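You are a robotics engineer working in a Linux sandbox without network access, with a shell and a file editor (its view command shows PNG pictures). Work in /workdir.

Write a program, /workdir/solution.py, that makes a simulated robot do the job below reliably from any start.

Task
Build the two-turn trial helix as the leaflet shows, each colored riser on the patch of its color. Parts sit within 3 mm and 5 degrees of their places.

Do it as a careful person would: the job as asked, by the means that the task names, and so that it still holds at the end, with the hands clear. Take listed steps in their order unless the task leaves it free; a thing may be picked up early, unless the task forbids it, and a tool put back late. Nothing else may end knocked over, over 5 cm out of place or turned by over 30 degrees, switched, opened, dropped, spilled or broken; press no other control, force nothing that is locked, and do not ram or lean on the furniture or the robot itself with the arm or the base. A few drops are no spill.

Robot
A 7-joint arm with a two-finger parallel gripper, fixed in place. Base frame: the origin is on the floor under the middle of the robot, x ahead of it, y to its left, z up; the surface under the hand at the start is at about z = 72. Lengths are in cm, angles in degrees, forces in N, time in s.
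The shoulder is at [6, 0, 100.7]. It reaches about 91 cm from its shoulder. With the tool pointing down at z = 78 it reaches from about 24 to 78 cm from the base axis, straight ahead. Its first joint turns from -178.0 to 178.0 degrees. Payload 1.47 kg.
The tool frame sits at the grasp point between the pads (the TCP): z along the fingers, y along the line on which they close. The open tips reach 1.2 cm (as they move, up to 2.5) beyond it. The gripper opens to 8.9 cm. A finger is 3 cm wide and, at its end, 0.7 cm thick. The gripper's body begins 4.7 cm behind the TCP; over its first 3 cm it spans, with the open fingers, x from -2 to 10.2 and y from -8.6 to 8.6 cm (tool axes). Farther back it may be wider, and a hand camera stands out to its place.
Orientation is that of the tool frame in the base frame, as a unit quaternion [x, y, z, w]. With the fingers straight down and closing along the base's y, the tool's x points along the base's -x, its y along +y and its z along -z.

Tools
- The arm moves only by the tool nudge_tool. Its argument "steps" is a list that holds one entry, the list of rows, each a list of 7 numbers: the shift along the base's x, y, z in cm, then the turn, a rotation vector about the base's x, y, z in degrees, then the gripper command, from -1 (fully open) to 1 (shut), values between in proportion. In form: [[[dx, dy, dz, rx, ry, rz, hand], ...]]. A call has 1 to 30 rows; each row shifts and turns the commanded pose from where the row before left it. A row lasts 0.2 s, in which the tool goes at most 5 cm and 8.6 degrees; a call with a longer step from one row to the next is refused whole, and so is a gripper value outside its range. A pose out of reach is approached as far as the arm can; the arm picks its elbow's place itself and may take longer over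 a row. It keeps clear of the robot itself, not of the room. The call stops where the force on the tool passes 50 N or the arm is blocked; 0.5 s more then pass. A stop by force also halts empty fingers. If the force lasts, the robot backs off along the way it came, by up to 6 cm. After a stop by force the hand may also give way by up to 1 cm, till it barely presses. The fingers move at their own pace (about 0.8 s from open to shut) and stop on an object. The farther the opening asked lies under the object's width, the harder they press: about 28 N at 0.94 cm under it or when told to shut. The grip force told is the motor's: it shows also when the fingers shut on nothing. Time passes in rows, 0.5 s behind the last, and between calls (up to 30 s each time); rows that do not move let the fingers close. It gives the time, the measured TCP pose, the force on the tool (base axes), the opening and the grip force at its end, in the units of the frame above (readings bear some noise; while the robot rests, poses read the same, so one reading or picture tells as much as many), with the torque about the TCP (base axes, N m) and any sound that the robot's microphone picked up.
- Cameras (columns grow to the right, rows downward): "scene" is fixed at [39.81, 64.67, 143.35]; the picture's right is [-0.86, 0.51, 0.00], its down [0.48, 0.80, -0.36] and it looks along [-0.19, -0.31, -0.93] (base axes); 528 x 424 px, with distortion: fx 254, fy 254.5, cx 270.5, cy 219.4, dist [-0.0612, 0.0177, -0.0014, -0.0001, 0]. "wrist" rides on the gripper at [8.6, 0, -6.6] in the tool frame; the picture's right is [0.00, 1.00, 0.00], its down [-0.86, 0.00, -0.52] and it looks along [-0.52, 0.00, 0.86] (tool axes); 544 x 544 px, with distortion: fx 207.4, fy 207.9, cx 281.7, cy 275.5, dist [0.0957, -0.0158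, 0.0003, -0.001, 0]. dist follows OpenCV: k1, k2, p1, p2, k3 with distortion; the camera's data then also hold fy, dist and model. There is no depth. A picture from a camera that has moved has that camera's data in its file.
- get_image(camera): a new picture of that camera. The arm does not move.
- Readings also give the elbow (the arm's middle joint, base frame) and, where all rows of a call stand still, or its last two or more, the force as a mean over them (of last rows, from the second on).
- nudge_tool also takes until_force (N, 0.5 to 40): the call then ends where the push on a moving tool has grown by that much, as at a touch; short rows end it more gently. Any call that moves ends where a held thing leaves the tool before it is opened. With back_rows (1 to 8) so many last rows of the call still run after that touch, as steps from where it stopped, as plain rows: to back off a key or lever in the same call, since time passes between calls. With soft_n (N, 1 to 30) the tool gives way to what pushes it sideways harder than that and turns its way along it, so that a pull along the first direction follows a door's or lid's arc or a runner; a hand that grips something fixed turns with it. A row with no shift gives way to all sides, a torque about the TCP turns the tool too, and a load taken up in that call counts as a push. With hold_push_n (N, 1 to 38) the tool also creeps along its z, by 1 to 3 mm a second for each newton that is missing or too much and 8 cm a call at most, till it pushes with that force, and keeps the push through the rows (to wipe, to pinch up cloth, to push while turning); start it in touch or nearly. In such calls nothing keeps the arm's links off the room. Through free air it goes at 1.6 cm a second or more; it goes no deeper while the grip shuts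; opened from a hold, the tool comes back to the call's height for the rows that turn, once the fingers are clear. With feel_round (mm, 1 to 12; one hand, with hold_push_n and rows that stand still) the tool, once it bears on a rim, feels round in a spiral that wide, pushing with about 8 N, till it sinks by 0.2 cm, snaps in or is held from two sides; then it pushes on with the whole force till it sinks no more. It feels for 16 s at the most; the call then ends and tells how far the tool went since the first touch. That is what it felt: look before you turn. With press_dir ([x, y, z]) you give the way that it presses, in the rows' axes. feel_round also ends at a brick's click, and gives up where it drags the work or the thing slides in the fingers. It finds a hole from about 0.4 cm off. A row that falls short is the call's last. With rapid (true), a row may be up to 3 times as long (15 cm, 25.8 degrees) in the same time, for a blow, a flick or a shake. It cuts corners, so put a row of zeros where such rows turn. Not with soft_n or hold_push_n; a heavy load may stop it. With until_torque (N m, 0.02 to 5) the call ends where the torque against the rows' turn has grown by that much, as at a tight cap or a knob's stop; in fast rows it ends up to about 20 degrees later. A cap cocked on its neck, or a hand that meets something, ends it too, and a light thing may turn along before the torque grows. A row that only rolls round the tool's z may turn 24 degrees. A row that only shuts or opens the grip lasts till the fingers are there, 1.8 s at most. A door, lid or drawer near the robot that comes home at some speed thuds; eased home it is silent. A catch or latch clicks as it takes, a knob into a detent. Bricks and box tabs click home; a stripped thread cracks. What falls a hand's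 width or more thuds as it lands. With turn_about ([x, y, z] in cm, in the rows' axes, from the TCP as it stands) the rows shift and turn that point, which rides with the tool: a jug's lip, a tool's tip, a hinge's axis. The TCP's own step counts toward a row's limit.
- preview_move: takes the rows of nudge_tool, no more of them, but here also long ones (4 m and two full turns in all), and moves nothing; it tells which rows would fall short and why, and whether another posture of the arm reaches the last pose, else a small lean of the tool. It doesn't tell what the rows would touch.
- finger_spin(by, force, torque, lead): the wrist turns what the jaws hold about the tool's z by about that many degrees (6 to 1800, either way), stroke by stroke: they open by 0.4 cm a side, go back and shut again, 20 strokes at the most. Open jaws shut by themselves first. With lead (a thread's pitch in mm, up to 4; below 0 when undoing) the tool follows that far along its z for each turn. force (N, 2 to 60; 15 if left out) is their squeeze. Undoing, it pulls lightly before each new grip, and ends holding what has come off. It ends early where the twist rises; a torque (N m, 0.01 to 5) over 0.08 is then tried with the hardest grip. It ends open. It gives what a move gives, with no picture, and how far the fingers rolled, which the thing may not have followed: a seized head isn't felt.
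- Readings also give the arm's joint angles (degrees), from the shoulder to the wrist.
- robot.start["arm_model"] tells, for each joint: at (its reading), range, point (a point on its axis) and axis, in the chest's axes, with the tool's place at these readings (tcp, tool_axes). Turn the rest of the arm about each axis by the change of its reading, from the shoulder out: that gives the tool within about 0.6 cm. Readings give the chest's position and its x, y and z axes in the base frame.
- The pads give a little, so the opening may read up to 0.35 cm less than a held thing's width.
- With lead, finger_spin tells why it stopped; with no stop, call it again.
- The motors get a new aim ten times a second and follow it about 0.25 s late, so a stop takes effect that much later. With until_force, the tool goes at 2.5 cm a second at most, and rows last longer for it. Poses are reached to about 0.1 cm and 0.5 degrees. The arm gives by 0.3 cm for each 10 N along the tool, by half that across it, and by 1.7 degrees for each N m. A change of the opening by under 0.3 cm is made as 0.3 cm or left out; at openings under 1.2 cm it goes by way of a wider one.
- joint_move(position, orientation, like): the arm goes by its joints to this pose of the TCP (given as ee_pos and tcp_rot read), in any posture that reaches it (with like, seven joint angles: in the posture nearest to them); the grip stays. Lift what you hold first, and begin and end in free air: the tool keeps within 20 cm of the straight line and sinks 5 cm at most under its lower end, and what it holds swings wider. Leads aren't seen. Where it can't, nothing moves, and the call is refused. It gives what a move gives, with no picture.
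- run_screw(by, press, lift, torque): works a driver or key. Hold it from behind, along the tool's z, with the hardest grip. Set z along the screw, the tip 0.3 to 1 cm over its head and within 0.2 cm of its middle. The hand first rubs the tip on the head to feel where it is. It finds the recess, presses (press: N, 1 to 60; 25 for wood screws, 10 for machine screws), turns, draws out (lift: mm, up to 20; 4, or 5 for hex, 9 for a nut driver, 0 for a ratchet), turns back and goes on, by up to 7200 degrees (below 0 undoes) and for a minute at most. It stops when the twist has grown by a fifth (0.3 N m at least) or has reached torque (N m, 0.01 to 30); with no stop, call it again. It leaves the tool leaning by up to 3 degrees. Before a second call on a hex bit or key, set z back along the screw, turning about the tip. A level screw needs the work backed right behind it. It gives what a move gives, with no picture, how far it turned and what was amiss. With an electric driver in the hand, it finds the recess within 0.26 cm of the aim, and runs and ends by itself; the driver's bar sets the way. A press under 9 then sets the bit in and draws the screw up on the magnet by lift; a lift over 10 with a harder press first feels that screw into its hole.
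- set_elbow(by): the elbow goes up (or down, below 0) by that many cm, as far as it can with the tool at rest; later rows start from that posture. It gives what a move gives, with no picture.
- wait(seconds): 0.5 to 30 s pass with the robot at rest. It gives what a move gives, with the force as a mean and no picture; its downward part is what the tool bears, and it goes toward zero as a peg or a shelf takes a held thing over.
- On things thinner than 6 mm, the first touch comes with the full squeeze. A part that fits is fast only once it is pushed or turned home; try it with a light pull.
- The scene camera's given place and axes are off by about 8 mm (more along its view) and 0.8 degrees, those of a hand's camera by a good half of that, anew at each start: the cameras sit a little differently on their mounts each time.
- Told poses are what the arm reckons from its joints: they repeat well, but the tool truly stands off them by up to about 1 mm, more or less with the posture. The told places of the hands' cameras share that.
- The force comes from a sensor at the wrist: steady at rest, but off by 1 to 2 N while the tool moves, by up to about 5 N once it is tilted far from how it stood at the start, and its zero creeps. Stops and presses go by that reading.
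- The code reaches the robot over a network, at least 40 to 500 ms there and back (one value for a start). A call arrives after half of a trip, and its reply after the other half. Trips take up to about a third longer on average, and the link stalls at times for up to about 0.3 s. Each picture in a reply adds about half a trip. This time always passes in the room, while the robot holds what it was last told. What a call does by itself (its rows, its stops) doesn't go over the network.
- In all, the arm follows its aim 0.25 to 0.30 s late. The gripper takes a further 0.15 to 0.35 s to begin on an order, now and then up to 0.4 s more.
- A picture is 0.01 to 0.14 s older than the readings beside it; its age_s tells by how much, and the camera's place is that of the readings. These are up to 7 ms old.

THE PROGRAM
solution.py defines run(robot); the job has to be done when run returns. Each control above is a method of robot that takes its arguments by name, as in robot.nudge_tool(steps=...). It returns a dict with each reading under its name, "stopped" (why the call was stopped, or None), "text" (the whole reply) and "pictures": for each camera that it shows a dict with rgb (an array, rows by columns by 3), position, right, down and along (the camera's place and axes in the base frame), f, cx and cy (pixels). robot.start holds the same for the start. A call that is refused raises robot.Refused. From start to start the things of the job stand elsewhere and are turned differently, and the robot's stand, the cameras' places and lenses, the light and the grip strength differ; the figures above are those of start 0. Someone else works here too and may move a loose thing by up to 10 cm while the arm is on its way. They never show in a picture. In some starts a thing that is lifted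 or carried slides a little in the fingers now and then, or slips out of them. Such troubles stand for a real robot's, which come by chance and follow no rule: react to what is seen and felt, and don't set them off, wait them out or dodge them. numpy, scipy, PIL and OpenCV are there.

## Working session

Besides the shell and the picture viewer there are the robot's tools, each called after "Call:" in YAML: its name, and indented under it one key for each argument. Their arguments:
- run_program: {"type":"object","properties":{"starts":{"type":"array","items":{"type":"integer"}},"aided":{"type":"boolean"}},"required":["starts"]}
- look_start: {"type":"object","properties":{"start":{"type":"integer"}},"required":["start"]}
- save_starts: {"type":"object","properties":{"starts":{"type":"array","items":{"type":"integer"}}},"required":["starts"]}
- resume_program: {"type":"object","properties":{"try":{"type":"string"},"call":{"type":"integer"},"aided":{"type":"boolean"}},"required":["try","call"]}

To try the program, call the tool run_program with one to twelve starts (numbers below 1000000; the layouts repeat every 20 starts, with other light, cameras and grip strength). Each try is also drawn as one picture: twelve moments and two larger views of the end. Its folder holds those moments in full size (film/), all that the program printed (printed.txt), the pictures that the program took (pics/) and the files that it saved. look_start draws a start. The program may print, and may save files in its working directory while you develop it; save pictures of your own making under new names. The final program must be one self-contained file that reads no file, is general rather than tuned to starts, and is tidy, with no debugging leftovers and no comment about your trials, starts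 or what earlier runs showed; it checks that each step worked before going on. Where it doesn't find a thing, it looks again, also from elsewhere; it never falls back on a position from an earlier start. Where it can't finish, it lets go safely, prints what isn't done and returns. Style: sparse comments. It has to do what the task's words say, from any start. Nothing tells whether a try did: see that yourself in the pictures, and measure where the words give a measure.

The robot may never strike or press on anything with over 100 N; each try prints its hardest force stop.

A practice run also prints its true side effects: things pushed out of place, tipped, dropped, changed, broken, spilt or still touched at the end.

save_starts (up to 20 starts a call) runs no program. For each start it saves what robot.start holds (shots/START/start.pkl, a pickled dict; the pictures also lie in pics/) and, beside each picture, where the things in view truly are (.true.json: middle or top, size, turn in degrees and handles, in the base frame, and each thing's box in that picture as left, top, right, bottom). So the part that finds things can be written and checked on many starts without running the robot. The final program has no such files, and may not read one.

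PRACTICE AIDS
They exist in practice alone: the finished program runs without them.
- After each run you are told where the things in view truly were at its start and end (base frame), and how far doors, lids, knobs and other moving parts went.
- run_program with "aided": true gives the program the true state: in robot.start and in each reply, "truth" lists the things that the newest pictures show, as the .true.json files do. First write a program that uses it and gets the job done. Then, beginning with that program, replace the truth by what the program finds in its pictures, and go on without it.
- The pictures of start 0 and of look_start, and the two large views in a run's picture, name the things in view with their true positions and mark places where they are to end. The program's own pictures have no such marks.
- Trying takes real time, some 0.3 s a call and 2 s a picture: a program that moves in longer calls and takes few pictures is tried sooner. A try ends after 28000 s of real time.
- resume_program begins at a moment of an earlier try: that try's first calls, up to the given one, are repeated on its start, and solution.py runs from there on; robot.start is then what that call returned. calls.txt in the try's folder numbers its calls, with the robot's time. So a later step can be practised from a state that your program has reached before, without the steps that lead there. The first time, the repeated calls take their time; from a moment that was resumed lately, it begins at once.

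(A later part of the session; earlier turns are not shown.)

```bash
cd /workdir && cat src/e_bench.py
```

```text
# ---------------------------------------------------------------- what is on the table

SHAPES = [ARC, *RISERS, ARCH, BUMPER, FEEDER]
VIEWING_HAND = Solids.join([hand_solids(FULL_OPENING), CAMERA_SOLIDS]).skin(2.0)


class Bench:
    """Keeps track of the board, the racks and the parts."""

    def __init__(self, arm):
        self.arm, self.board, self.parts, self.slots = arm, None, [], []
        self.table, self.not_found = pose(z=TABLE_Z), 0

    @property
    def centre(self):
        """The frame in the middle between the racks."""
        slots = inv(self.table) @ np.array(self.slots or [self.table @ pose(x=13)])
        return self.table @ pose(x=slots[:, 0, 3].mean(), yaw=heading(slots).mean())

    def loose(self, shape=None):
        return [p for p in self.parts if p.step is None and shape in (None, p.shape)]

    def built(self):
        return [p for p in self.parts if p.step is not None]

    def open_steps(self):
        return sorted(set(range(len(STEPS))) - {p.step for p in self.built()})

    def missing(self, shape=None):
        return sum(shape in (None, s) for s, _ in STEPS) - sum(shape in (None, p.shape) for p in self.parts)

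    def solids(self, *without):
        return Solids.join([p.solids for p in self.parts if p not in without])

    def obstacles(self, *without):
        fixed = [Solids.box((-150, 150), (-150, 150), (-3, 0)).moved(self.table)]
        if self.board is not None:
            fixed += [BOARD.solids.moved(self.board), LEAFLET.moved(self.centre)]
        return Solids.join([*fixed, self.solids(*without), *[RACK_SLOT.moved(T) for T in self.slots]])

    def surroundings(self, *without):
        return Solids.join([self.obstacles(*without), WALLS.moved(self.centre)])

    def look_from(self, tool, least=LEAST_DISTANCE):
        self.arm.asked, obstacles = FULL_OPENING, self.obstacles()
        tool = within_reach(self.arm.off_walls(tool, VIEWING_HAND), least)
        self.arm.travel(within_reach(above(tool, VIEWING_HAND, obstacles.widened(1.0), 1.0), least), obstacles)
        return self.arm.look()

    def look_down(self, x, y, turn=0.0, height=19.0, tilt=8.0):
        """A picture with the camera over a point of the table's frame."""
        tool = self.table @ pose(x, y, height, turn + 180) @ DOWN @ pose(pitch=tilt) @ pose(x=-8.6)
        with contextlib.suppress(Setback):
            return self.look_from(tool, 30)
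        self.arm.back_off()
        return self.arm.look()

    def set_table(self, board):
        """The table's frame: under the board's middle, x along its edge that leads away from the robot."""
        away = np.degrees(np.arctan2(board[1, 3], board[0, 3]))
        yaw = away + (heading(board) - away) % 90 - 45
        self.table = pose(*board[:2, 3], board[2, 3] - BOARD_THICKNESS, yaw)

    def look_at_board(self):
        return [self.look_down(2, 0, -90, 14, 0), self.look_down(0, 0, 90, 14, 25),
                self.look_down(4, 0, 0, 12, 15), self.look_down(6, 4, 0, 20, -10)]

    def find_board(self, views):
        """Finds the board, and gives the pictures that show it from near."""
        level = TABLE_Z + BOARD_THICKNESS
        for turn in (90, -90, 0, None):
            frame = pose(*self.arm.at[:2, 3], level)
            for rough in itertools.islice(propose(BOARD, views, frame, (60, 60)), 1):
                self.set_table(rough)
                near = self.look_at_board()
                for guess in itertools.islice(propose(BOARD, near, pose(*rough[:3, 3]), (12, 12)), 1):
                    if self.calibrate(guess, near):
                        return near
            if turn is not None:
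                self.table = pose(z=TABLE_Z, yaw=azimuth(self.arm.at))
                views = [*views, self.look_down(48, 0, turn, 32, 0)]
        raise Impasse("the baseboard was not found")

    def calibrate(self, guess, views):
        """Fits the board together with how the wrist camera truly sits on its mount."""
        def place(x, view):
            return view.camera @ inv(twist(x[6:])) @ inv(view.camera) @ guess @ twist(x[:6])

        spread = (1, 1, 0.5, 0.3, 0.3, 3, 0.5, 0.5, 0.5, 0.7, 0.7, 0.7)
        x, score, _ = fit(BOARD.edges, views, place, spread, lambda T, view: Solids(), 0, (14, 10, 7))
        if score > FOUND:
            self.board = levelled(guess @ twist(x[:6]))
            self.set_table(self.board)
            self.arm.room = self.centre
            self.arm.mount_error = self.arm.mount_error @ twist(x[6:])
            for view in views:
                view.camera = view.camera @ twist(x[6:])
        return score > FOUND

    def fit_board(self, views, point, motion=np.eye(4), looseness=1):
        """How far the board has moved with what is built on it, by the edges around a point."""
        members = [Part(BOARD, self.board), *self.built()]
        edges = np.concatenate([moved_edges(p.at, p.shape.edges) for p in members])
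        edges = edges[np.linalg.norm(edges[:, :2] - point[:2], axis=1) < 22]
        pivot = pose(*point)
        blockers = Solids.join([self.solids(*members), self.solids(*self.loose()).moved(motion)]).grown(-0.03)

        def place(x, view=None):
            return motion @ pivot @ twist(x) @ inv(pivot)

        spread = (0.2 * looseness, 0.2 * looseness, 0.1, 0.03, 0.03, 0.5 * looseness)
        x, score, count = fit(edges, views, place, spread, lambda T, view: blockers, 8 + 4 * looseness)
        return Sighting(levelled(place(x) @ self.board) @ inv(self.board), score, count)

    def align(self, views, point):
        """Follows the board, which slides a little when it is pushed; False if it isn't near its place."""
        found = self.fit_board(views, point)
        if found.score < FOUND:
            found = best(found, self.fit_board(views, point, looseness=4))
        if found.score > GONE:
            self.shift(found.at)
        return found.score > GONE

    def shift(self, motion):
        self.board = motion @ self.board
        for part in self.built():
            part.at = motion @ part.at

    def relocate(self):
        """Looks for the board again within a hand's width of its place."""
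        views, point = self.look_at_board(), self.board[:3, 3]
        motions = [pose(x, y) for x, y in itertools.product(np.arange(-10, 11, 2.5), repeat=2) if np.hypot(x, y) < 11]
        motions += [T @ inv(self.board) for T in itertools.islice(propose(BOARD, views, pose(*point), (12, 12)), 1)]
        found = best(*(self.fit_board(views[:2], point, motion, 5) for motion in motions))
        if found.score > GONE:
            self.shift(found.at)
            self.align(views, self.board[:3, 3])

    def discover(self, shape, views):
        """Adds the missing parts of a shape that the views show standing upright."""
        rest = 1.1 if shape is ARC else BOARD_THICKNESS if shape in RISERS else 0.4
        guesses = propose(shape, views, self.table @ pose(-2, 0, rest), (28, 58))
        fresh = (guess for guess in guesses if self.solids().clearance(Part(shape, guess).middle[None]) > 0.4)
        for guess in itertools.islice(fresh, self.missing(shape) + 18):
            near = best_views(views, carry(guess, (0, 0, shape.top)), 4)
            if near and self.missing(shape):
                found = settle(shape, guess, near, self.solids().near(guess[:3, 3], 15))
                if found.score > FOUND and found.count > 70 and not taken(shape, found.at, self.obstacles()):
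                    self.parts.append(Part(shape, found.at))

    def find_slots(self):
        """A rack holds four arcs in a row; an arc that lies elsewhere has left the nearest of the empty slots."""
        def away(places, distance):
            return [T for T in places if all(gap(T, slot) > distance for slot in self.slots)]

        arcs, self.slots = [levelled(p.at) for p in self.loose(ARC)], []
        for A, B in itertools.permutations(arcs, 2):
            x, y, _ = (inv(A) @ B)[:3, 3]
            if abs(y) < 1 and abs(abs(x) - RACK_PITCH) < 1 and away([A], 3):
                self.slots.append(raised(A, self.table[2, 3] + 1.2 - A[2, 3]))
        while len(self.slots) < len(arcs):
            short = [T for T in self.slots if sum(gap(T, slot) < 4 * RACK_PITCH for slot in self.slots) < 4]
            empty = away([T @ pose(x=side * RACK_PITCH) for T in short for side in (-1, 1)], 3)
            pairs = list(itertools.product(empty, away(arcs, 1.2)))
            if not pairs:
                break
            self.slots.append(min(pairs, key=lambda pair: gap(*pair))[0])
        self.arm.room = self.centre

    def look_over(self, ahead=0, spacing=20):
        points = [(-9, 0), (-9, -1), (-9, -2), *[(11, k) for k in range(-2, 3)], (-9, 2), (-9, 1)]
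        return [self.look_down(x + ahead, k * spacing, tilt=14 + 0.7 * x) for x, k in points]

    def survey(self, views):
        for shape in filter(self.missing, SHAPES):
            self.discover(shape, views)
            self.find_slots()

    def recognise(self, views, frame):
        """Adds the missing parts that lie around the frame in any attitude."""
        for shape in SHAPES:
            while self.missing(shape):
                known = self.obstacles().near(frame[:3, 3], 36)
                found = best_attitude(shape, sweep(shape, views, known, frame, 16), views, known)
                if found.score < 0.58 or found.count < 150:
                    break
                self.parts.append(Part(shape, found.at, strayed=True))
                for number in self.open_steps():
                    self.adopt(self.parts[-1], number)

    def adopt(self, part, number):
        """Counts a part as built if it sits in a step's place."""
        shape, home = STEPS[number]
        for turn in shape.turns if shape is part.shape else ():
            off = inv(self.board @ home @ turn) @ part.at
            if np.linalg.norm(off[:3, 3]) < 0.3 and max(lean(off), abs(heading(off))) < 4.5:
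                part.at, part.step, part.home = raised(levelled(part.at), -off[2, 3]), number, home @ turn
        return part.step == number

    def review(self, views, parts):
        """Forgets those of the parts that the views don't show in their places, and gives them."""
        gone = []
        for part in parts:
            near, others = best_views(views, part.middle, 3), self.solids(part)
            distance = min((np.linalg.norm(part.middle - view.camera[:3, 3]) for view in near), default=99)
            if distance < 28:
                found = track(part.shape, part.at, near, others, (0.15, 0.15, 0.05, 0.7, 0.7, 1.5), 8)
                score = found.score * tint(part.shape, found.at, near, others)
                if found.count > 0.3 * len(near) * len(part.shape.edges):
                    if score < GONE:
                        gone.append(part)
                    elif score > 0.7 and distance < 21 and part.step is None:
                        part.at = found.at
        self.parts = [p for p in self.parts if p not in gone]
        return gone

    def search(self, point):
        """Looks around a point for the missing parts, and for those that they may have knocked out of place."""
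        x, y, _ = carry(inv(self.table), point)
        views = [self.look_down(min(x + dx, 18), np.clip(y + dy, -45, 45), tilt=np.clip(16 - 2 * dx, 0, 32))
                 for dx, dy in ((0, 0), (-8, -6), (2, -10), (10, 0), (2, 10), (-8, 6))]
        if np.hypot(x, y) < 26:
            self.align(views, self.board[:3, 3])
        self.recognise(views, self.table @ pose(x, y))
        gone = self.review(views, self.parts)
        if gone:
            self.recognise(views, self.table @ pose(x, y))
        for part in gone:
            if part.step in self.open_steps() and self.missing(part.shape):
                self.parts.append(part)
        return gone

    def hunt(self, point, wanted, rows=(-16, 4), spacing=22):
        """Searches around a point and then farther and farther from it, as long as wanted() holds."""
        places = carry(self.centre, [(x, y, 0) for x in rows for y in range(-44, 47, spacing)])
        for place in [point, *sorted(places, key=lambda place: np.linalg.norm(place - point))]:
            if wanted():
                self.search(place)
        self.not_found = self.missing()

    def rests(self, part):
        """Free places for a part: for each attitude its cost, its pose on a level frame, frames and their costs."""
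        shape, cell, centre = part.shape, 0.5, self.centre
        helix = [s.solids.moved(self.board @ home) for s, home in STEPS]
        solids = Solids.join([self.obstacles(part), *helix])
        xs, ys = np.meshgrid(np.arange(-23, 14, cell), np.arange(-52, 52, cell), indexing="ij")
        points = carry(centre, np.stack([xs, ys, 0 * xs], -1))
        points[..., 2] = heights = np.array([solids.tops(row) for row in points], np.float32)

        def price(at):
            out, way = (np.linalg.norm((at - other)[..., :2], axis=-1) for other in (SHOULDER, part.middle))
            return np.maximum(0, np.abs(out - 46) - 10) * 0.3 + way / 40 + 10 * ((way < 7) & (lean(part.at) < 45))

        prices = price(points) + 0.25 * np.maximum(0, -14 - xs)
        for span, weight in ((4.5, 0.6), (8, 0.25), (12, 0.1)):
            prices += weight * (maximum_filter(heights, int(2 * span / cell)) - heights)
        rests = []
        for penalty, turn in ATTITUDES[:1] if shape is ARC else ATTITUDES:
            attitude, places, costs = shape.grounded(turn), [], []
            for yaw in range(0, 360, 30):
                outline = np.zeros((49, 49), np.uint8)
                outline[tuple(np.round(carry(pose(yaw=yaw) @ attitude, shape.skin)[:, :2].T / cell + 24).astype(int))] = 1
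                outline = cv2.dilate(outline, np.ones((5, 5)))
                flat = cv2.dilate(heights, outline, borderValue=999) - cv2.erode(heights, outline) < 0.05
                for _ in range(4):
                    if flat.any():
                        k = np.unravel_index(np.where(flat, prices, np.inf).argmin(), flat.shape)
                        places.append(pose(*points[k], heading(centre) + yaw))
                        costs.append(prices[k])
                        flat &= np.linalg.norm(points - points[k], axis=2) > 9
            for slot in self.slots if shape is ARC else ():
                if Part(ARC, slot).under(self.solids(part).widened(0.8)) == 0:
                    places.append(slot @ inv(attitude))
                    costs.append(price(slot[:3, 3]))
            if places:
                rests.append((penalty, attitude, np.array(places), np.array(costs)))
        return rests
```

```bash
cd /workdir && cat src/f_job.py
```

```text
# ---------------------------------------------------------------- building

MOST_TRIES = 14


class Builder:
    def __init__(self, robot):
        self.robot, self.arm = robot, Arm(robot)
        self.bench = Bench(self.arm)
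        self.held = self.width = self.in_hand = self.origin = self.lost_at = None
        self.board_lost = False

    def prepare(self):
        bench, scene, wrist = self.bench, *(self.robot.start["pictures"][name] for name in ("scene", "wrist"))
        near = bench.find_board([View(scene, camera_pose(scene)), self.arm.view_of(wrist)])
        views = bench.look_over()
        bench.calibrate(bench.board, near + views)
        bench.survey(views)
        if bench.missing():
            bench.survey(bench.look_over(-5, 16))
        bench.hunt(bench.board[:3, 3], bench.missing)
        bench.find_slots()

    def ranked(self, number):
        """The loose parts that suit a step, best first; arcs are shared out so that far ones stay reachable."""
        bench = self.bench
        shape, home = STEPS[number]
        parts = bench.loose(shape)
        moves = [direct_move(p, bench.board @ home, bench.surroundings(p)) for p in parts]
        costs = np.array([move.cost if move else 40.0 for move in moves])
        later = [bench.board @ place for s, place in STEPS[number + 1:] if s is ARC]
        if shape is ARC and parts:
            table = [costs] + [[min(moving_costs(p, goal).min(), 30) for p in parts] for goal in later]
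            costs[linear_sum_assignment(np.array(table[:len(parts)]))[1][0]] -= 50
        costs += [200 * (p.under(bench.solids(p)) > 0.03) - 100 * p.strayed for p in parts]
        return [parts[i] for i in np.argsort(costs)]

    def plan(self, part, goal):
        """The next move of a part on its way to a goal, or out of the way if it has none."""
        bench = self.bench
        around = bench.surroundings(part)
        direct = None if goal is None else direct_move(part, goal, around)
        if direct and (lean(part.at) < 40 or direct.cost < 8):
            return direct
        return stopover(part, bench.rests(part), around) or direct

    def choices(self, number):
        """What might be moved next for a step, as parts with their goals, best first."""
        bench = self.bench
        shape, home = STEPS[number]
        goal, suited = bench.board @ home, self.ranked(number)

        def nearest(place):
            skin = carry(place.at, shape.skin)
            distances = {p: p.solids.clearance(skin) - 5 * place.under(p.solids) for p in bench.loose()}
            return sorted((p for p in distances if p is not place and distances[p] < 7), key=distances.get)

        def with_goals(parts):
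            return [(p, goal if p.shape is shape else None) for p in parts]

        seat = Part(shape, goal)
        intruders = [p for p in nearest(seat) if seat.under(p.solids.widened(0.3)) > 0]
        if not direct_move(seat, goal, bench.surroundings(*[p for p in suited if p in intruders])):
            intruders = nearest(seat)
        covers = [p for p in nearest(suited[0]) if suited[0].under(p.solids) > 0.03]
        return with_goals([*intruders, *covers, *suited, *[q for p in suited for q in nearest(p)]])

    def inspect(self, part, tool):
        """Measures a part from two places over a pose of the tool, and checks what lies around it."""
        bench = self.bench
        views = [bench.look_from(raised(tool @ pose(x=-5), 7)), bench.look_from(raised(tool, 6))]
        found = settle(part.shape, part.at, views, bench.solids(part))
        if found.score < FOUND or taken(part.shape, found.at, bench.obstacles(part)):
            bench.parts.remove(part)
            gone = [part]
        else:
            part.at = found.at
            gone = bench.review(views, [p for p in bench.loose() if p is not part and gap(p.at, part.at) < 24])
        if gone:
            self.lost_at = gone[0].middle
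            raise Setback(f"the {gone[0].shape.name} is no longer in its place")

    def pick(self, part, move):
        arm, tool = self.arm, part.at @ move.tool
        arm.asked = opening = crowding(tool, move.width, self.bench.surroundings())[1]
        if not close(arm.at, raised(tool, 6), 2.5, 10):
            arm.travel(within_reach(backed(tool, 5)), self.bench.obstacles())
        arm.move(within_reach(backed(tool, 5)))
        arm.move(backed(tool, 3))
        if not arm.feel(tool, 0.3, 4):
            if gap(arm.at, tool) > 0.55:
                raise Setback(f"the fingers met something at the {part.shape.name}")
            arm.move(backed(arm.at, 0.15))
        arm.grip(max(0.0, move.width - 1.3))
        if abs(arm.opening + 0.1 - move.width) > 0.45:
            arm.grip(opening)
            raise Setback(f"the fingers missed the {part.shape.name}")
        self.held, self.width, self.in_hand = part, move.width, inv(arm.at) @ part.at
        self.origin, arm.gripped = arm.at, arm.opening
        arm.move(raised(arm.at, 2.5) if lean(part.at) < 5 else backed(arm.at, 2.5))

    @property
    def load(self):
        return self.held.shape.solids.moved(self.in_hand)

    def bring(self, tool):
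        """Carries the held part to a pose of the tool, first away from the table's edge."""
        arm, centre, obstacles = self.arm, self.bench.centre, self.bench.obstacles(self.held)
        inward = -10 - (inv(centre) @ arm.at)[0, 3]
        if inward > 3 and gap(arm.at, tool) > 20:
            arm.travel(within_reach(pose(*inward * centre[:3, 0]) @ arm.at), obstacles, self.load, descend=False)
        arm.travel(tool, obstacles, self.load)

    def see_held(self):
        """A picture in which the held part is measured anew."""
        part, view = self.held, self.arm.look()
        found = track_in_hand(part.shape, view.tool @ self.in_hand, view)
        if found.score < GONE:
            raise Setback(f"the {part.shape.name} is not in the fingers as it should be")
        part.at, self.in_hand = found.at, inv(view.tool) @ found.at
        return view

    def seat_of(self, shape, home, views):
        """Where a part's holes meet the pins that are to take them, as these truly stand."""
        bench = self.bench
        holes = carry(home, shape.holes)
        pins = carry(bench.board, holes)
        stands = [p for p in bench.built() if p.shape is ARCH or p.shape in RISERS]
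        for hole, pin in zip(holes, pins):
            if hole[2] > 0.1:
                stand = min(stands, key=lambda p: np.linalg.norm(carry(p.home, (0, 0, p.shape.top)) - hole))
                found = track(stand.shape, stand.at, views, bench.solids(stand), (0.04, 0.04, 0.01, 0.1, 0.1, 0.5))
                at = found.at if found.score > FOUND else stand.at
                pin[:2] = carry(at @ inv(stand.home), hole)[:2]
        seat = bench.board @ home
        if len(pins) == 2:
            (ax, ay), (bx, by) = np.diff(carry(seat, shape.holes), axis=0)[0, :2], np.diff(pins, axis=0)[0, :2]
            seat = seat @ pose(yaw=np.degrees(np.arctan2(ax * by - ay * bx, ax * bx + ay * by)))
        return pose(*(pins - carry(seat, shape.holes)).mean(0)) @ seat

    def hover(self, home, height, planned):
        """Brings the held part to a height over its pins and looks until it is in line; gives its seat."""
        arm, bench, part = self.arm, self.bench, self.held
        for _ in range(5):
            view = self.see_held()
            if not bench.align([view], (bench.board @ home)[:3, 3]):
                self.board_lost = True
                raise Setback("the baseboard is not where it was")
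            seat = self.seat_of(part.shape, home, [view])
            tool = seat @ inv(self.in_hand)
            if not close(inv(self.in_hand), planned, 0.4, 6):
                if crowding(tool, self.width, bench.surroundings(part))[0] + strain(tool) == np.inf:
                    raise Setback(f"the {part.shape.name} has slid too far in the fingers")
            off = carry(raised(seat, height), part.shape.holes) - carry(part.at, part.shape.holes)
            if np.abs(off[:, :2]).max() < 0.25 and np.abs(off[:, 2]).max() < 0.3 and lean(part.at) < 3:
                return seat
            level = raised(tool, height + max(0.0, -off[:, 2].max()))
            arm.glide(straight(arm.at, level) + straight(level, raised(tool, height)))
        raise Setback(f"the {part.shape.name} could not be brought in line")

    def insert(self, home, planned):
        arm, bench, part = self.arm, self.bench, self.held
        pin = part.shape.pin
        self.bring(raised(bench.board @ home, pin + 2.5) @ inv(self.in_hand))
        for _ in range(3):
            seat = self.hover(home, pin + 0.45, planned)
            tool = seat @ inv(self.in_hand)
            arm.move(raised(tool, pin + 0.3))
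            for force in (5, 6):
                if arm.at[2, 3] - tool[2, 3] > 0.25:
                    arm.feel(raised(tool, -0.2), 0.1, force)
            arm.feel_round(tool[2, 3] + 0.25)
            self.see_held()
            if carry(inv(seat) @ part.at, part.shape.holes)[:, 2].sum() - part.shape.holes[:, 2].sum() < 0.45:
                return seat
            arm.move(raised(arm.at, tool[2, 3] + pin + 0.7 - arm.at[2, 3]))
        raise Setback(f"the {part.shape.name} does not go onto its pins")

    def release(self):
        arm = self.arm
        arm.grip(crowding(arm.at, self.width, self.bench.surroundings(self.held))[1])
        self.held.at = arm.at @ self.in_hand
        self.held = None
        arm.move(within_reach(backed(arm.at, 6)))

    def set_down(self, tool):
        arm = self.arm
        self.bring(within_reach(raised(tool, 3)))
        arm.feel(raised(tool, -0.5), 0.2, 4)
        self.release()

    def confirm(self, part, number, seat):
        """Checks in a picture that the part sits in its place, and counts it as built."""
        bench = self.bench
        self.arm.grip(FULL_OPENING)
        view = self.arm.look()
        part.at, before = seat, bench.board
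        bench.align([view], seat[:3, 3])
        part.at = bench.board @ inv(before) @ seat
        found = track(part.shape, part.at, [view], bench.solids(part), (0.05, 0.05, 0.05, 0.5, 0.5, 1))
        if found.score < 0.75:
            found = best(found, track(part.shape, part.at, [view], bench.solids(part), (0.2, 0.2, 0.2, 1, 1, 2), 12))
        part.at, part.strayed = found.at, True
        if found.score < FOUND or not bench.adopt(part, number):
            raise Setback(f"the {part.shape.name} does not sit in its place")

    def advance(self, number):
        """Makes one move for a step: the part onto its pins, or a part to a place where it is of more use."""
        bench, shape = self.bench, STEPS[number][0]
        if not bench.loose(shape):
            bench.hunt(bench.board[:3, 3], lambda: bench.missing(shape) and not bench.loose(shape), (-12, 10), 15)
            if number not in bench.open_steps():
                return
            if not bench.loose(shape):
                raise Impasse(f"no loose {shape.name} was found")
        for part, goal in self.choices(number):
            move = self.plan(part, goal)
            if move:
                break
        else:
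            self.lost_at = part.middle
            bench.parts.remove(part)
            raise Setback(f"there is no way to hold the {part.shape.name}")
        try:
            for _ in range(2):
                seen_from = part.at @ move.tool
                self.inspect(part, seen_from)
                if bench.adopt(part, number):
                    return
                again = self.plan(part, goal)
                if again is None:
                    raise Setback(f"there is no way to hold the {part.shape.name}")
                move = again
                if close(part.at @ move.tool, seen_from, 3.5, 25):
                    break
            self.pick(part, move)
            if move.rest is None:
                seat = self.insert(inv(bench.board) @ move.target, move.tool)
                self.release()
                self.confirm(part, number, seat)
            else:
                self.set_down(move.target @ inv(self.in_hand))
                part.at, part.strayed, part.doubts = move.rest, goal is not None, 0.0
        except Setback:
            doubt(part, move)
            raise

    def recover(self):
        """After a setback: frees the hand, and looks for what is no longer where it was."""
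        arm, bench = self.arm, self.bench
        if self.held and not arm.gripped:
            self.lost_at = carry(arm.at, self.in_hand[:3, 3])
            bench.parts.remove(self.held)
            self.held = None
        arm.back_off()
        arm.unwind()
        if self.held:
            self.set_down(self.origin)
        if self.board_lost:
            bench.relocate()
            self.board_lost = False
        if self.lost_at is not None:
            bench.hunt(self.lost_at, lambda: bench.missing() > bench.not_found)
            self.lost_at = None

    def work(self):
        """Works through the leaflet, then looks the helix over; gives up where a step fails too often."""
        bench, tries, upset = self.bench, collections.Counter(), False
        while True:
            number = min(bench.open_steps(), default=None)
            tries[number] += 1
            if tries[number] > MOST_TRIES:
                raise Impasse("one step has failed too often")
            try:
                if upset:
                    self.recover()
                    upset, number = False, min(bench.open_steps(), default=None)
                if number is not None:
                    self.advance(number)
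                elif not bench.search(bench.board[:3, 3]) or not bench.open_steps():
                    return
            except (Setback, self.robot.Refused) as setback:
                print(f"Trying again: {setback}.")
                upset = True

    def finish(self):
        """Sets down what the hand still holds and lifts the hand clear."""
        arm = self.arm
        with contextlib.suppress(Setback, self.robot.Refused):
            if arm.gripped:
                arm.feel(raised(arm.at, self.bench.table[2, 3] + 2 - arm.at[2, 3]), 0.4, 4)
                self.release()
        with contextlib.suppress(Setback, self.robot.Refused):
            arm.move(within_reach(raised(arm.at, max(0.0, TABLE_Z + 25 - arm.at[2, 3]))))


def run(robot):
    builder = Builder(robot)
    try:
        builder.prepare()
        builder.work()
    except (Impasse, Setback, robot.Refused) as reason:
        print(f"Stopped: {reason}.")
    builder.finish()
    undone = [f"{STEPS[n][0].name} (part {n + 1})" for n in builder.bench.open_steps()]
    print(f"Not built in: {', '.join(undone)}." if undone else "The helix is built.")
```

```bash
cd /workdir && sed -n 370,443p src/a_geometry.py && sed -n 1,150p src/b_vision.py
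```

```text
def station(quarter, z=0.0):
    """A place on the helix in the board's frame, counted in quarter turns from the red patch."""
    return pose(yaw=90 * quarter) @ pose(RADIUS, 0, z)


def board_shape():
    def outline(x, y):
        return [line(a, b, spacing=0.6) for a, b in itertools.pairwise([(x, y, 0), (-x, y, 0), (-x, -y, 0),
                                                                         (x, -y, 0), (x, y, 0)])]

    edges = [moved_edges(station(k), side) for k in range(4) for side in outline(4.09, 2.39)]
    edges += [moved_edges(pose(yaw=45), side[::2]) for side in outline(14.44, 14.44)]
    boxes = [Solids.box((-14.5, 14.5), (-14.5, 14.5), (-3, 0)).moved(pose(yaw=45))]
    boxes += [Solids.box((x - 0.3, x + 0.3), (-0.3, 0.3), (0, SHORT_PIN)).moved(station(k))
              for k in range(4) for x in (-3, 3)]
    prints = [(colour, rectangle_print(4.1, 2.4, station(k))) for k, colour in enumerate(RISER_HEIGHTS)]
    return Shape("baseboard", np.concatenate(edges), Solids.join(boxes), 0.0, prints, symmetric=False)


BOARD, ARC, ARCH = board_shape(), arc_shape(), arch_shape()
RISERS = [riser_shape(colour) for colour in RISER_HEIGHTS]
FEEDER = block_shape("feeder terminal", "black", screw_heads, ("brass", screw_print))
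BUMPER = block_shape("track bumper", "orange", stripes, ("white", stripe_print))

RACK_PITCH = 6.12
RACK_SLOT = Solids.join([Solids.box((-14.2, 2.3), (-12.2, 12.2), (-2, -0.6)),
                         *[Solids.box((-5.4, 2.2), ys, (-2, top))
                           for ys, top in (((-10, -6), 0), ((-3.65, -2.95), 0.85), ((6, 10), RISE))]])

# The leaflet's stand and the bench's two ends, seen from the middle between the racks.
WALL_DISTANCE = 57.0
LEAFLET = Solids.box((0, 25), (-33, 33), (4, 34)).moved(pose(15.5, pitch=27))
WALLS = Solids.join([Solids.box((-60, 60), (side * WALL_DISTANCE, side * 120), (0, 80)) for side in (-1, 1)])


def leaflet_steps():
    """The parts in the leaflet's order, each with its place in the board's frame."""
    def level(n):
        return RISER_HEIGHTS["red"] + RISE * n

    def arcs(*numbers):
        return [(ARC, station(n + 0.5, level(n))) for n in numbers]

    def arches(*numbers):
        return [(ARCH, station(n, level(n) - ARCH_HEIGHT)) for n in numbers]

    return [*[(riser, station(n)) for n, riser in enumerate(RISERS)], *arcs(0, 1, 2),
            (FEEDER, station(0, level(0)) @ pose(y=-1)), *arches(4), *arcs(3), *arches(5, 6, 7), *arcs(4, 5, 6),
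            *arches(8), *arcs(7), (BUMPER, station(8, level(8)) @ pose(y=1))]


STEPS = leaflet_steps()


class Part:
    """A part that has been seen. Once built in, it has its `step` and its `home` in the board's frame."""

    def __init__(self, shape, at, strayed=False):
        self.shape, self.at, self.strayed = shape, at, strayed
        self.step = self.home = None
        self.doubts = 0.0

    @property
    def solids(self):
        return self.shape.solids.moved(self.at)

    @property
    def middle(self):
        return carry(self.at, (0, 0, self.shape.top))

    def under(self, solids):
        """The share of the part that has some of the solids over it."""
        points = carry(self.at, self.shape.faces[0])
        return (solids.near(self.middle, self.shape.size + 12).grown(-0.12).tops(points) > points[:, 2]).mean()


# ---------------------------------------------------------------- seeing

# The share of its edges by which a thing counts as found, and under which it counts as gone.
FOUND, GONE = 0.5, 0.36


def camera_pose(picture):
    T = np.eye(4)
    axes = np.array([picture["right"], picture["down"], picture["along"]], float).T
    T[:3, :3] = Rotation.from_matrix(axes).as_matrix()
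    T[:3, 3] = picture["position"]
    return T


class View:
    """A picture with its camera's pose and, for the wrist camera, the hand that stands in it."""

    def __init__(self, picture, camera, tool=None, opening=FULL_OPENING):
        self.rgb = np.asarray(picture["rgb"], np.float32)
        self.camera, self.tool, self.opening = camera, tool, opening
        self.focal = np.array([picture["f"], picture.get("fy", picture["f"])])
        self.centre = np.array([picture["cx"], picture["cy"]])
        self.dist = picture.get("dist", np.zeros(5))
        self.hand = Solids() if tool is None else hand_solids(opening).moved(tool)
        self.colours = {}

    def project(self, points):
        local = (points - self.camera[:3, 3]) @ self.camera[:3, :3]
        depth = np.maximum(local[..., 2], 1e-3)
        x, y = local[..., 0] / depth, local[..., 1] / depth
        r = x * x + y * y
        k1, k2, p1, p2, k3 = self.dist
        radial = np.where(r < 2.8, 1 + r * (k1 + r * (k2 + r * k3)), 10.0)
        bent = np.stack([x * radial + 2 * p1 * x * y + p2 * (r + 2 * x * x),
                         y * radial + p1 * (r + 2 * y * y) + 2 * p2 * x * y], -1)
        return np.clip(bent * self.focal + self.centre, -1e4, 1e4)

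    def inside(self, pixels, border=5):
        return ((pixels > border) & (pixels < np.array(self.rgb.shape[1::-1]) - 1 - border)).all(-1)

    def shows(self, points, blockers):
        seen = self.inside(self.project(points))
        seen[seen] = ~Solids.join([blockers, self.hand.grown(0.1)]).hide(self.camera[:3, 3], points[seen])
        return seen

    def hand_outlines(self):
        clouds = [self.project(Solids(T, half).skin(1.0)) for T, half in zip(self.hand.frames, self.hand.halves)]
        clouds = [pixels[self.inside(pixels, -150)].astype(np.int32) for pixels in clouds]
        return [cv2.convexHull(pixels) for pixels in clouds if len(pixels)]

    def colour(self, name):
        """How much each pixel looks like that colour, from 0 to 1."""
        if name not in self.colours:
            soft = cv2.GaussianBlur(self.rgb, (0, 0), 0.7) + 10
            a, b, spread_a, spread_b = CHROMA[name]
            like = np.exp(-0.5 * ((np.log(soft[..., 0] / soft[..., 1]) - a) / spread_a) ** 2
                          - 0.5 * ((np.log(soft[..., 2] / soft[..., 1]) - b) / spread_b) ** 2)
            light = soft.mean(2) / np.percentile(soft[::4, ::4].mean(2), 85)
            if name in ("white", "wood"):
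                like *= np.minimum(light, 1.3) ** 2
            if name == "black":
                like *= np.clip(1.4 - 1.2 * light, 0, 1)
            for outline in self.hand_outlines:
                cv2.fillConvexPoly(like, outline, float("nan"))
            self.colours[name] = like
        return self.colours[name]

    def ridges(self):
        """The picture's edges, blurred, as the cosine and sine of twice their direction."""
        soft = cv2.GaussianBlur(self.rgb, (0, 0), 0.8)
        gx, gy = (cv2.Sobel(soft, -1, *order) / (8 * soft.mean(2, keepdims=True) + 320) for order in ((1, 0), (0, 1)))
        doubled = np.dstack([(gy * gy - gx * gx).mean(2), (-2 * gx * gy).mean(2)])
        doubled /= np.linalg.norm(doubled, axis=2, keepdims=True) + 0.02 ** 2
        for outline in self.hand_outlines:
            cv2.fillConvexPoly(doubled, outline, (0, 0))
        return 2 * cv2.GaussianBlur(doubled, (0, 0), 2.2) - 1.4 * cv2.GaussianBlur(doubled, (0, 0), 7)

    def visible(self, edges, blockers):
        to_eye = unit(self.camera[:3, 3] - edges[:, :3])
        facing = np.stack([(edges[:, 6:9] * to_eye).sum(1), (edges[:, 9:12] * to_eye).sum(1)])
        grazing = ((facing > 0) & (facing < 0.1)).any(0)
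        seen = (facing.max(0) > 0.15) & ~grazing & (np.abs((edges[:, 3:6] * to_eye).sum(1)) < 0.96)
        seen[seen] = self.shows(edges[seen, :3] + 0.12 * to_eye[seen], blockers)
        return seen

    def profile(self, edges, reach):
        """Looks across each edge sample in half pixels: its pixel, its normal and the contrast on the way."""
        pixels = self.project(edges[:, :3])
        along = unit(self.project(edges[:, :3] + 0.01 * edges[:, 3:6]) - pixels)
        normal = np.c_[along[:, 1], -along[:, 0]]
        steps = np.arange(-reach - 1, reach + 1.01, 0.5)
        colours = 0
        for side in (-1, 0, 1):
            at = ((pixels + side * along)[:, None] + steps[:, None] * normal[:, None]).astype(np.float32)
            colours = colours + cv2.remap(self.rgb, at, None, cv2.INTER_CUBIC, borderMode=cv2.BORDER_REPLICATE) / 3
        change = colours[:, 2:] - colours[:, :-2]
        signed = np.where((edges[:, 12:] == WOOD_LEFT) & (reach > 3), change[..., 0] - change[..., 2], change.mean(2))
        slope = np.where(edges[:, 12:] == PLAIN, np.sqrt((change ** 2).mean(2)), np.maximum(signed, 0))
        return pixels, normal, slope, colours[:, 2:-2].mean(2) + 40

    def match(self, edges, reach):
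        """The picture's edge nearest to each edge sample: pixel, normal, offset and contrast."""
        pixels, normal, slope, light = self.profile(edges, reach)
        steps = np.arange(-reach, reach + 0.01, 0.5)
        before, here, after = slope[:, :-2], slope[:, 1:-1], slope[:, 2:]
        contrast = here / light * ((here >= before) & (here > after))
        appeal = contrast / (contrast + 0.05) * np.exp(-0.7 * (steps / reach) ** 2)
        best = np.arange(len(edges)), appeal.argmax(1)
        bend = np.minimum(before[best] - 2 * here[best] + after[best], -1e-6)
        offset = steps[best[1]] + 0.25 * np.clip((before[best] - after[best]) / bend, -1, 1)
        return pixels + offset[:, None] * normal, normal, offset, contrast[best]


def sharp(contrast):
    return np.clip((contrast - 0.012) / 0.04, 0, 1)


def support(normals, offsets, contrast, play):
    """How well each edge sample is borne out, if its picture may be off by `play` pixels as a whole."""
    shifts = play * np.array(list(itertools.product((-1, -0.5, 0, 0.5, 1), repeat=2)))
    shares = sharp(contrast) * np.exp(-((offsets - shifts @ normals.T) / 0.7) ** 2)
    return shares[shares.sum(1).argmax()]


def scan(profiles, slopes, spread):
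    """Tries many small moves at once and gives the one that puts most edge samples on edges."""
    contrast = np.concatenate([slope[:, 1:-1] / light for _, _, slope, light in profiles]).astype(np.float32)
    rows = np.random.default_rng(0).permutation(len(contrast))[:260]
    appeal, slopes = (contrast / (contrast + 0.06))[rows], slopes[rows]
    rng, moves, last = np.random.default_rng(0), np.zeros((1, len(spread))), appeal.shape[1] - 1
    for scatter, blur in ((1.1, 3.5), (0.4, 2.5), (0.18, 1.8), (0.08, 1.2)):
        moves = np.vstack([moves, moves[np.arange(1200) % len(moves)] + rng.normal(size=(1200, len(spread))) * spread * scatter])
        columns = np.clip(2 * moves @ slopes.T + last / 2 + 0.5, 0, last).astype(int)
        worth = gaussian_filter1d(appeal, blur)[np.arange(len(rows)), columns].mean(1)
        moves = moves[np.argsort(0.002 * ((moves / spread) ** 2).sum(1) - worth)[:40]]
    return moves[0]


def fit(edges, views, place, spread, blockers, span, reaches=()):
    """Finds the x for which the edges, posed by place(x, view), lie on the pictures' edges.

    It searches `span` pixels wide. Gives x, the share of the visible edge samples that the pictures
    bear out, and their number.
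    """
    spread = np.array(spread, float)
    x = np.zeros(len(spread))
```

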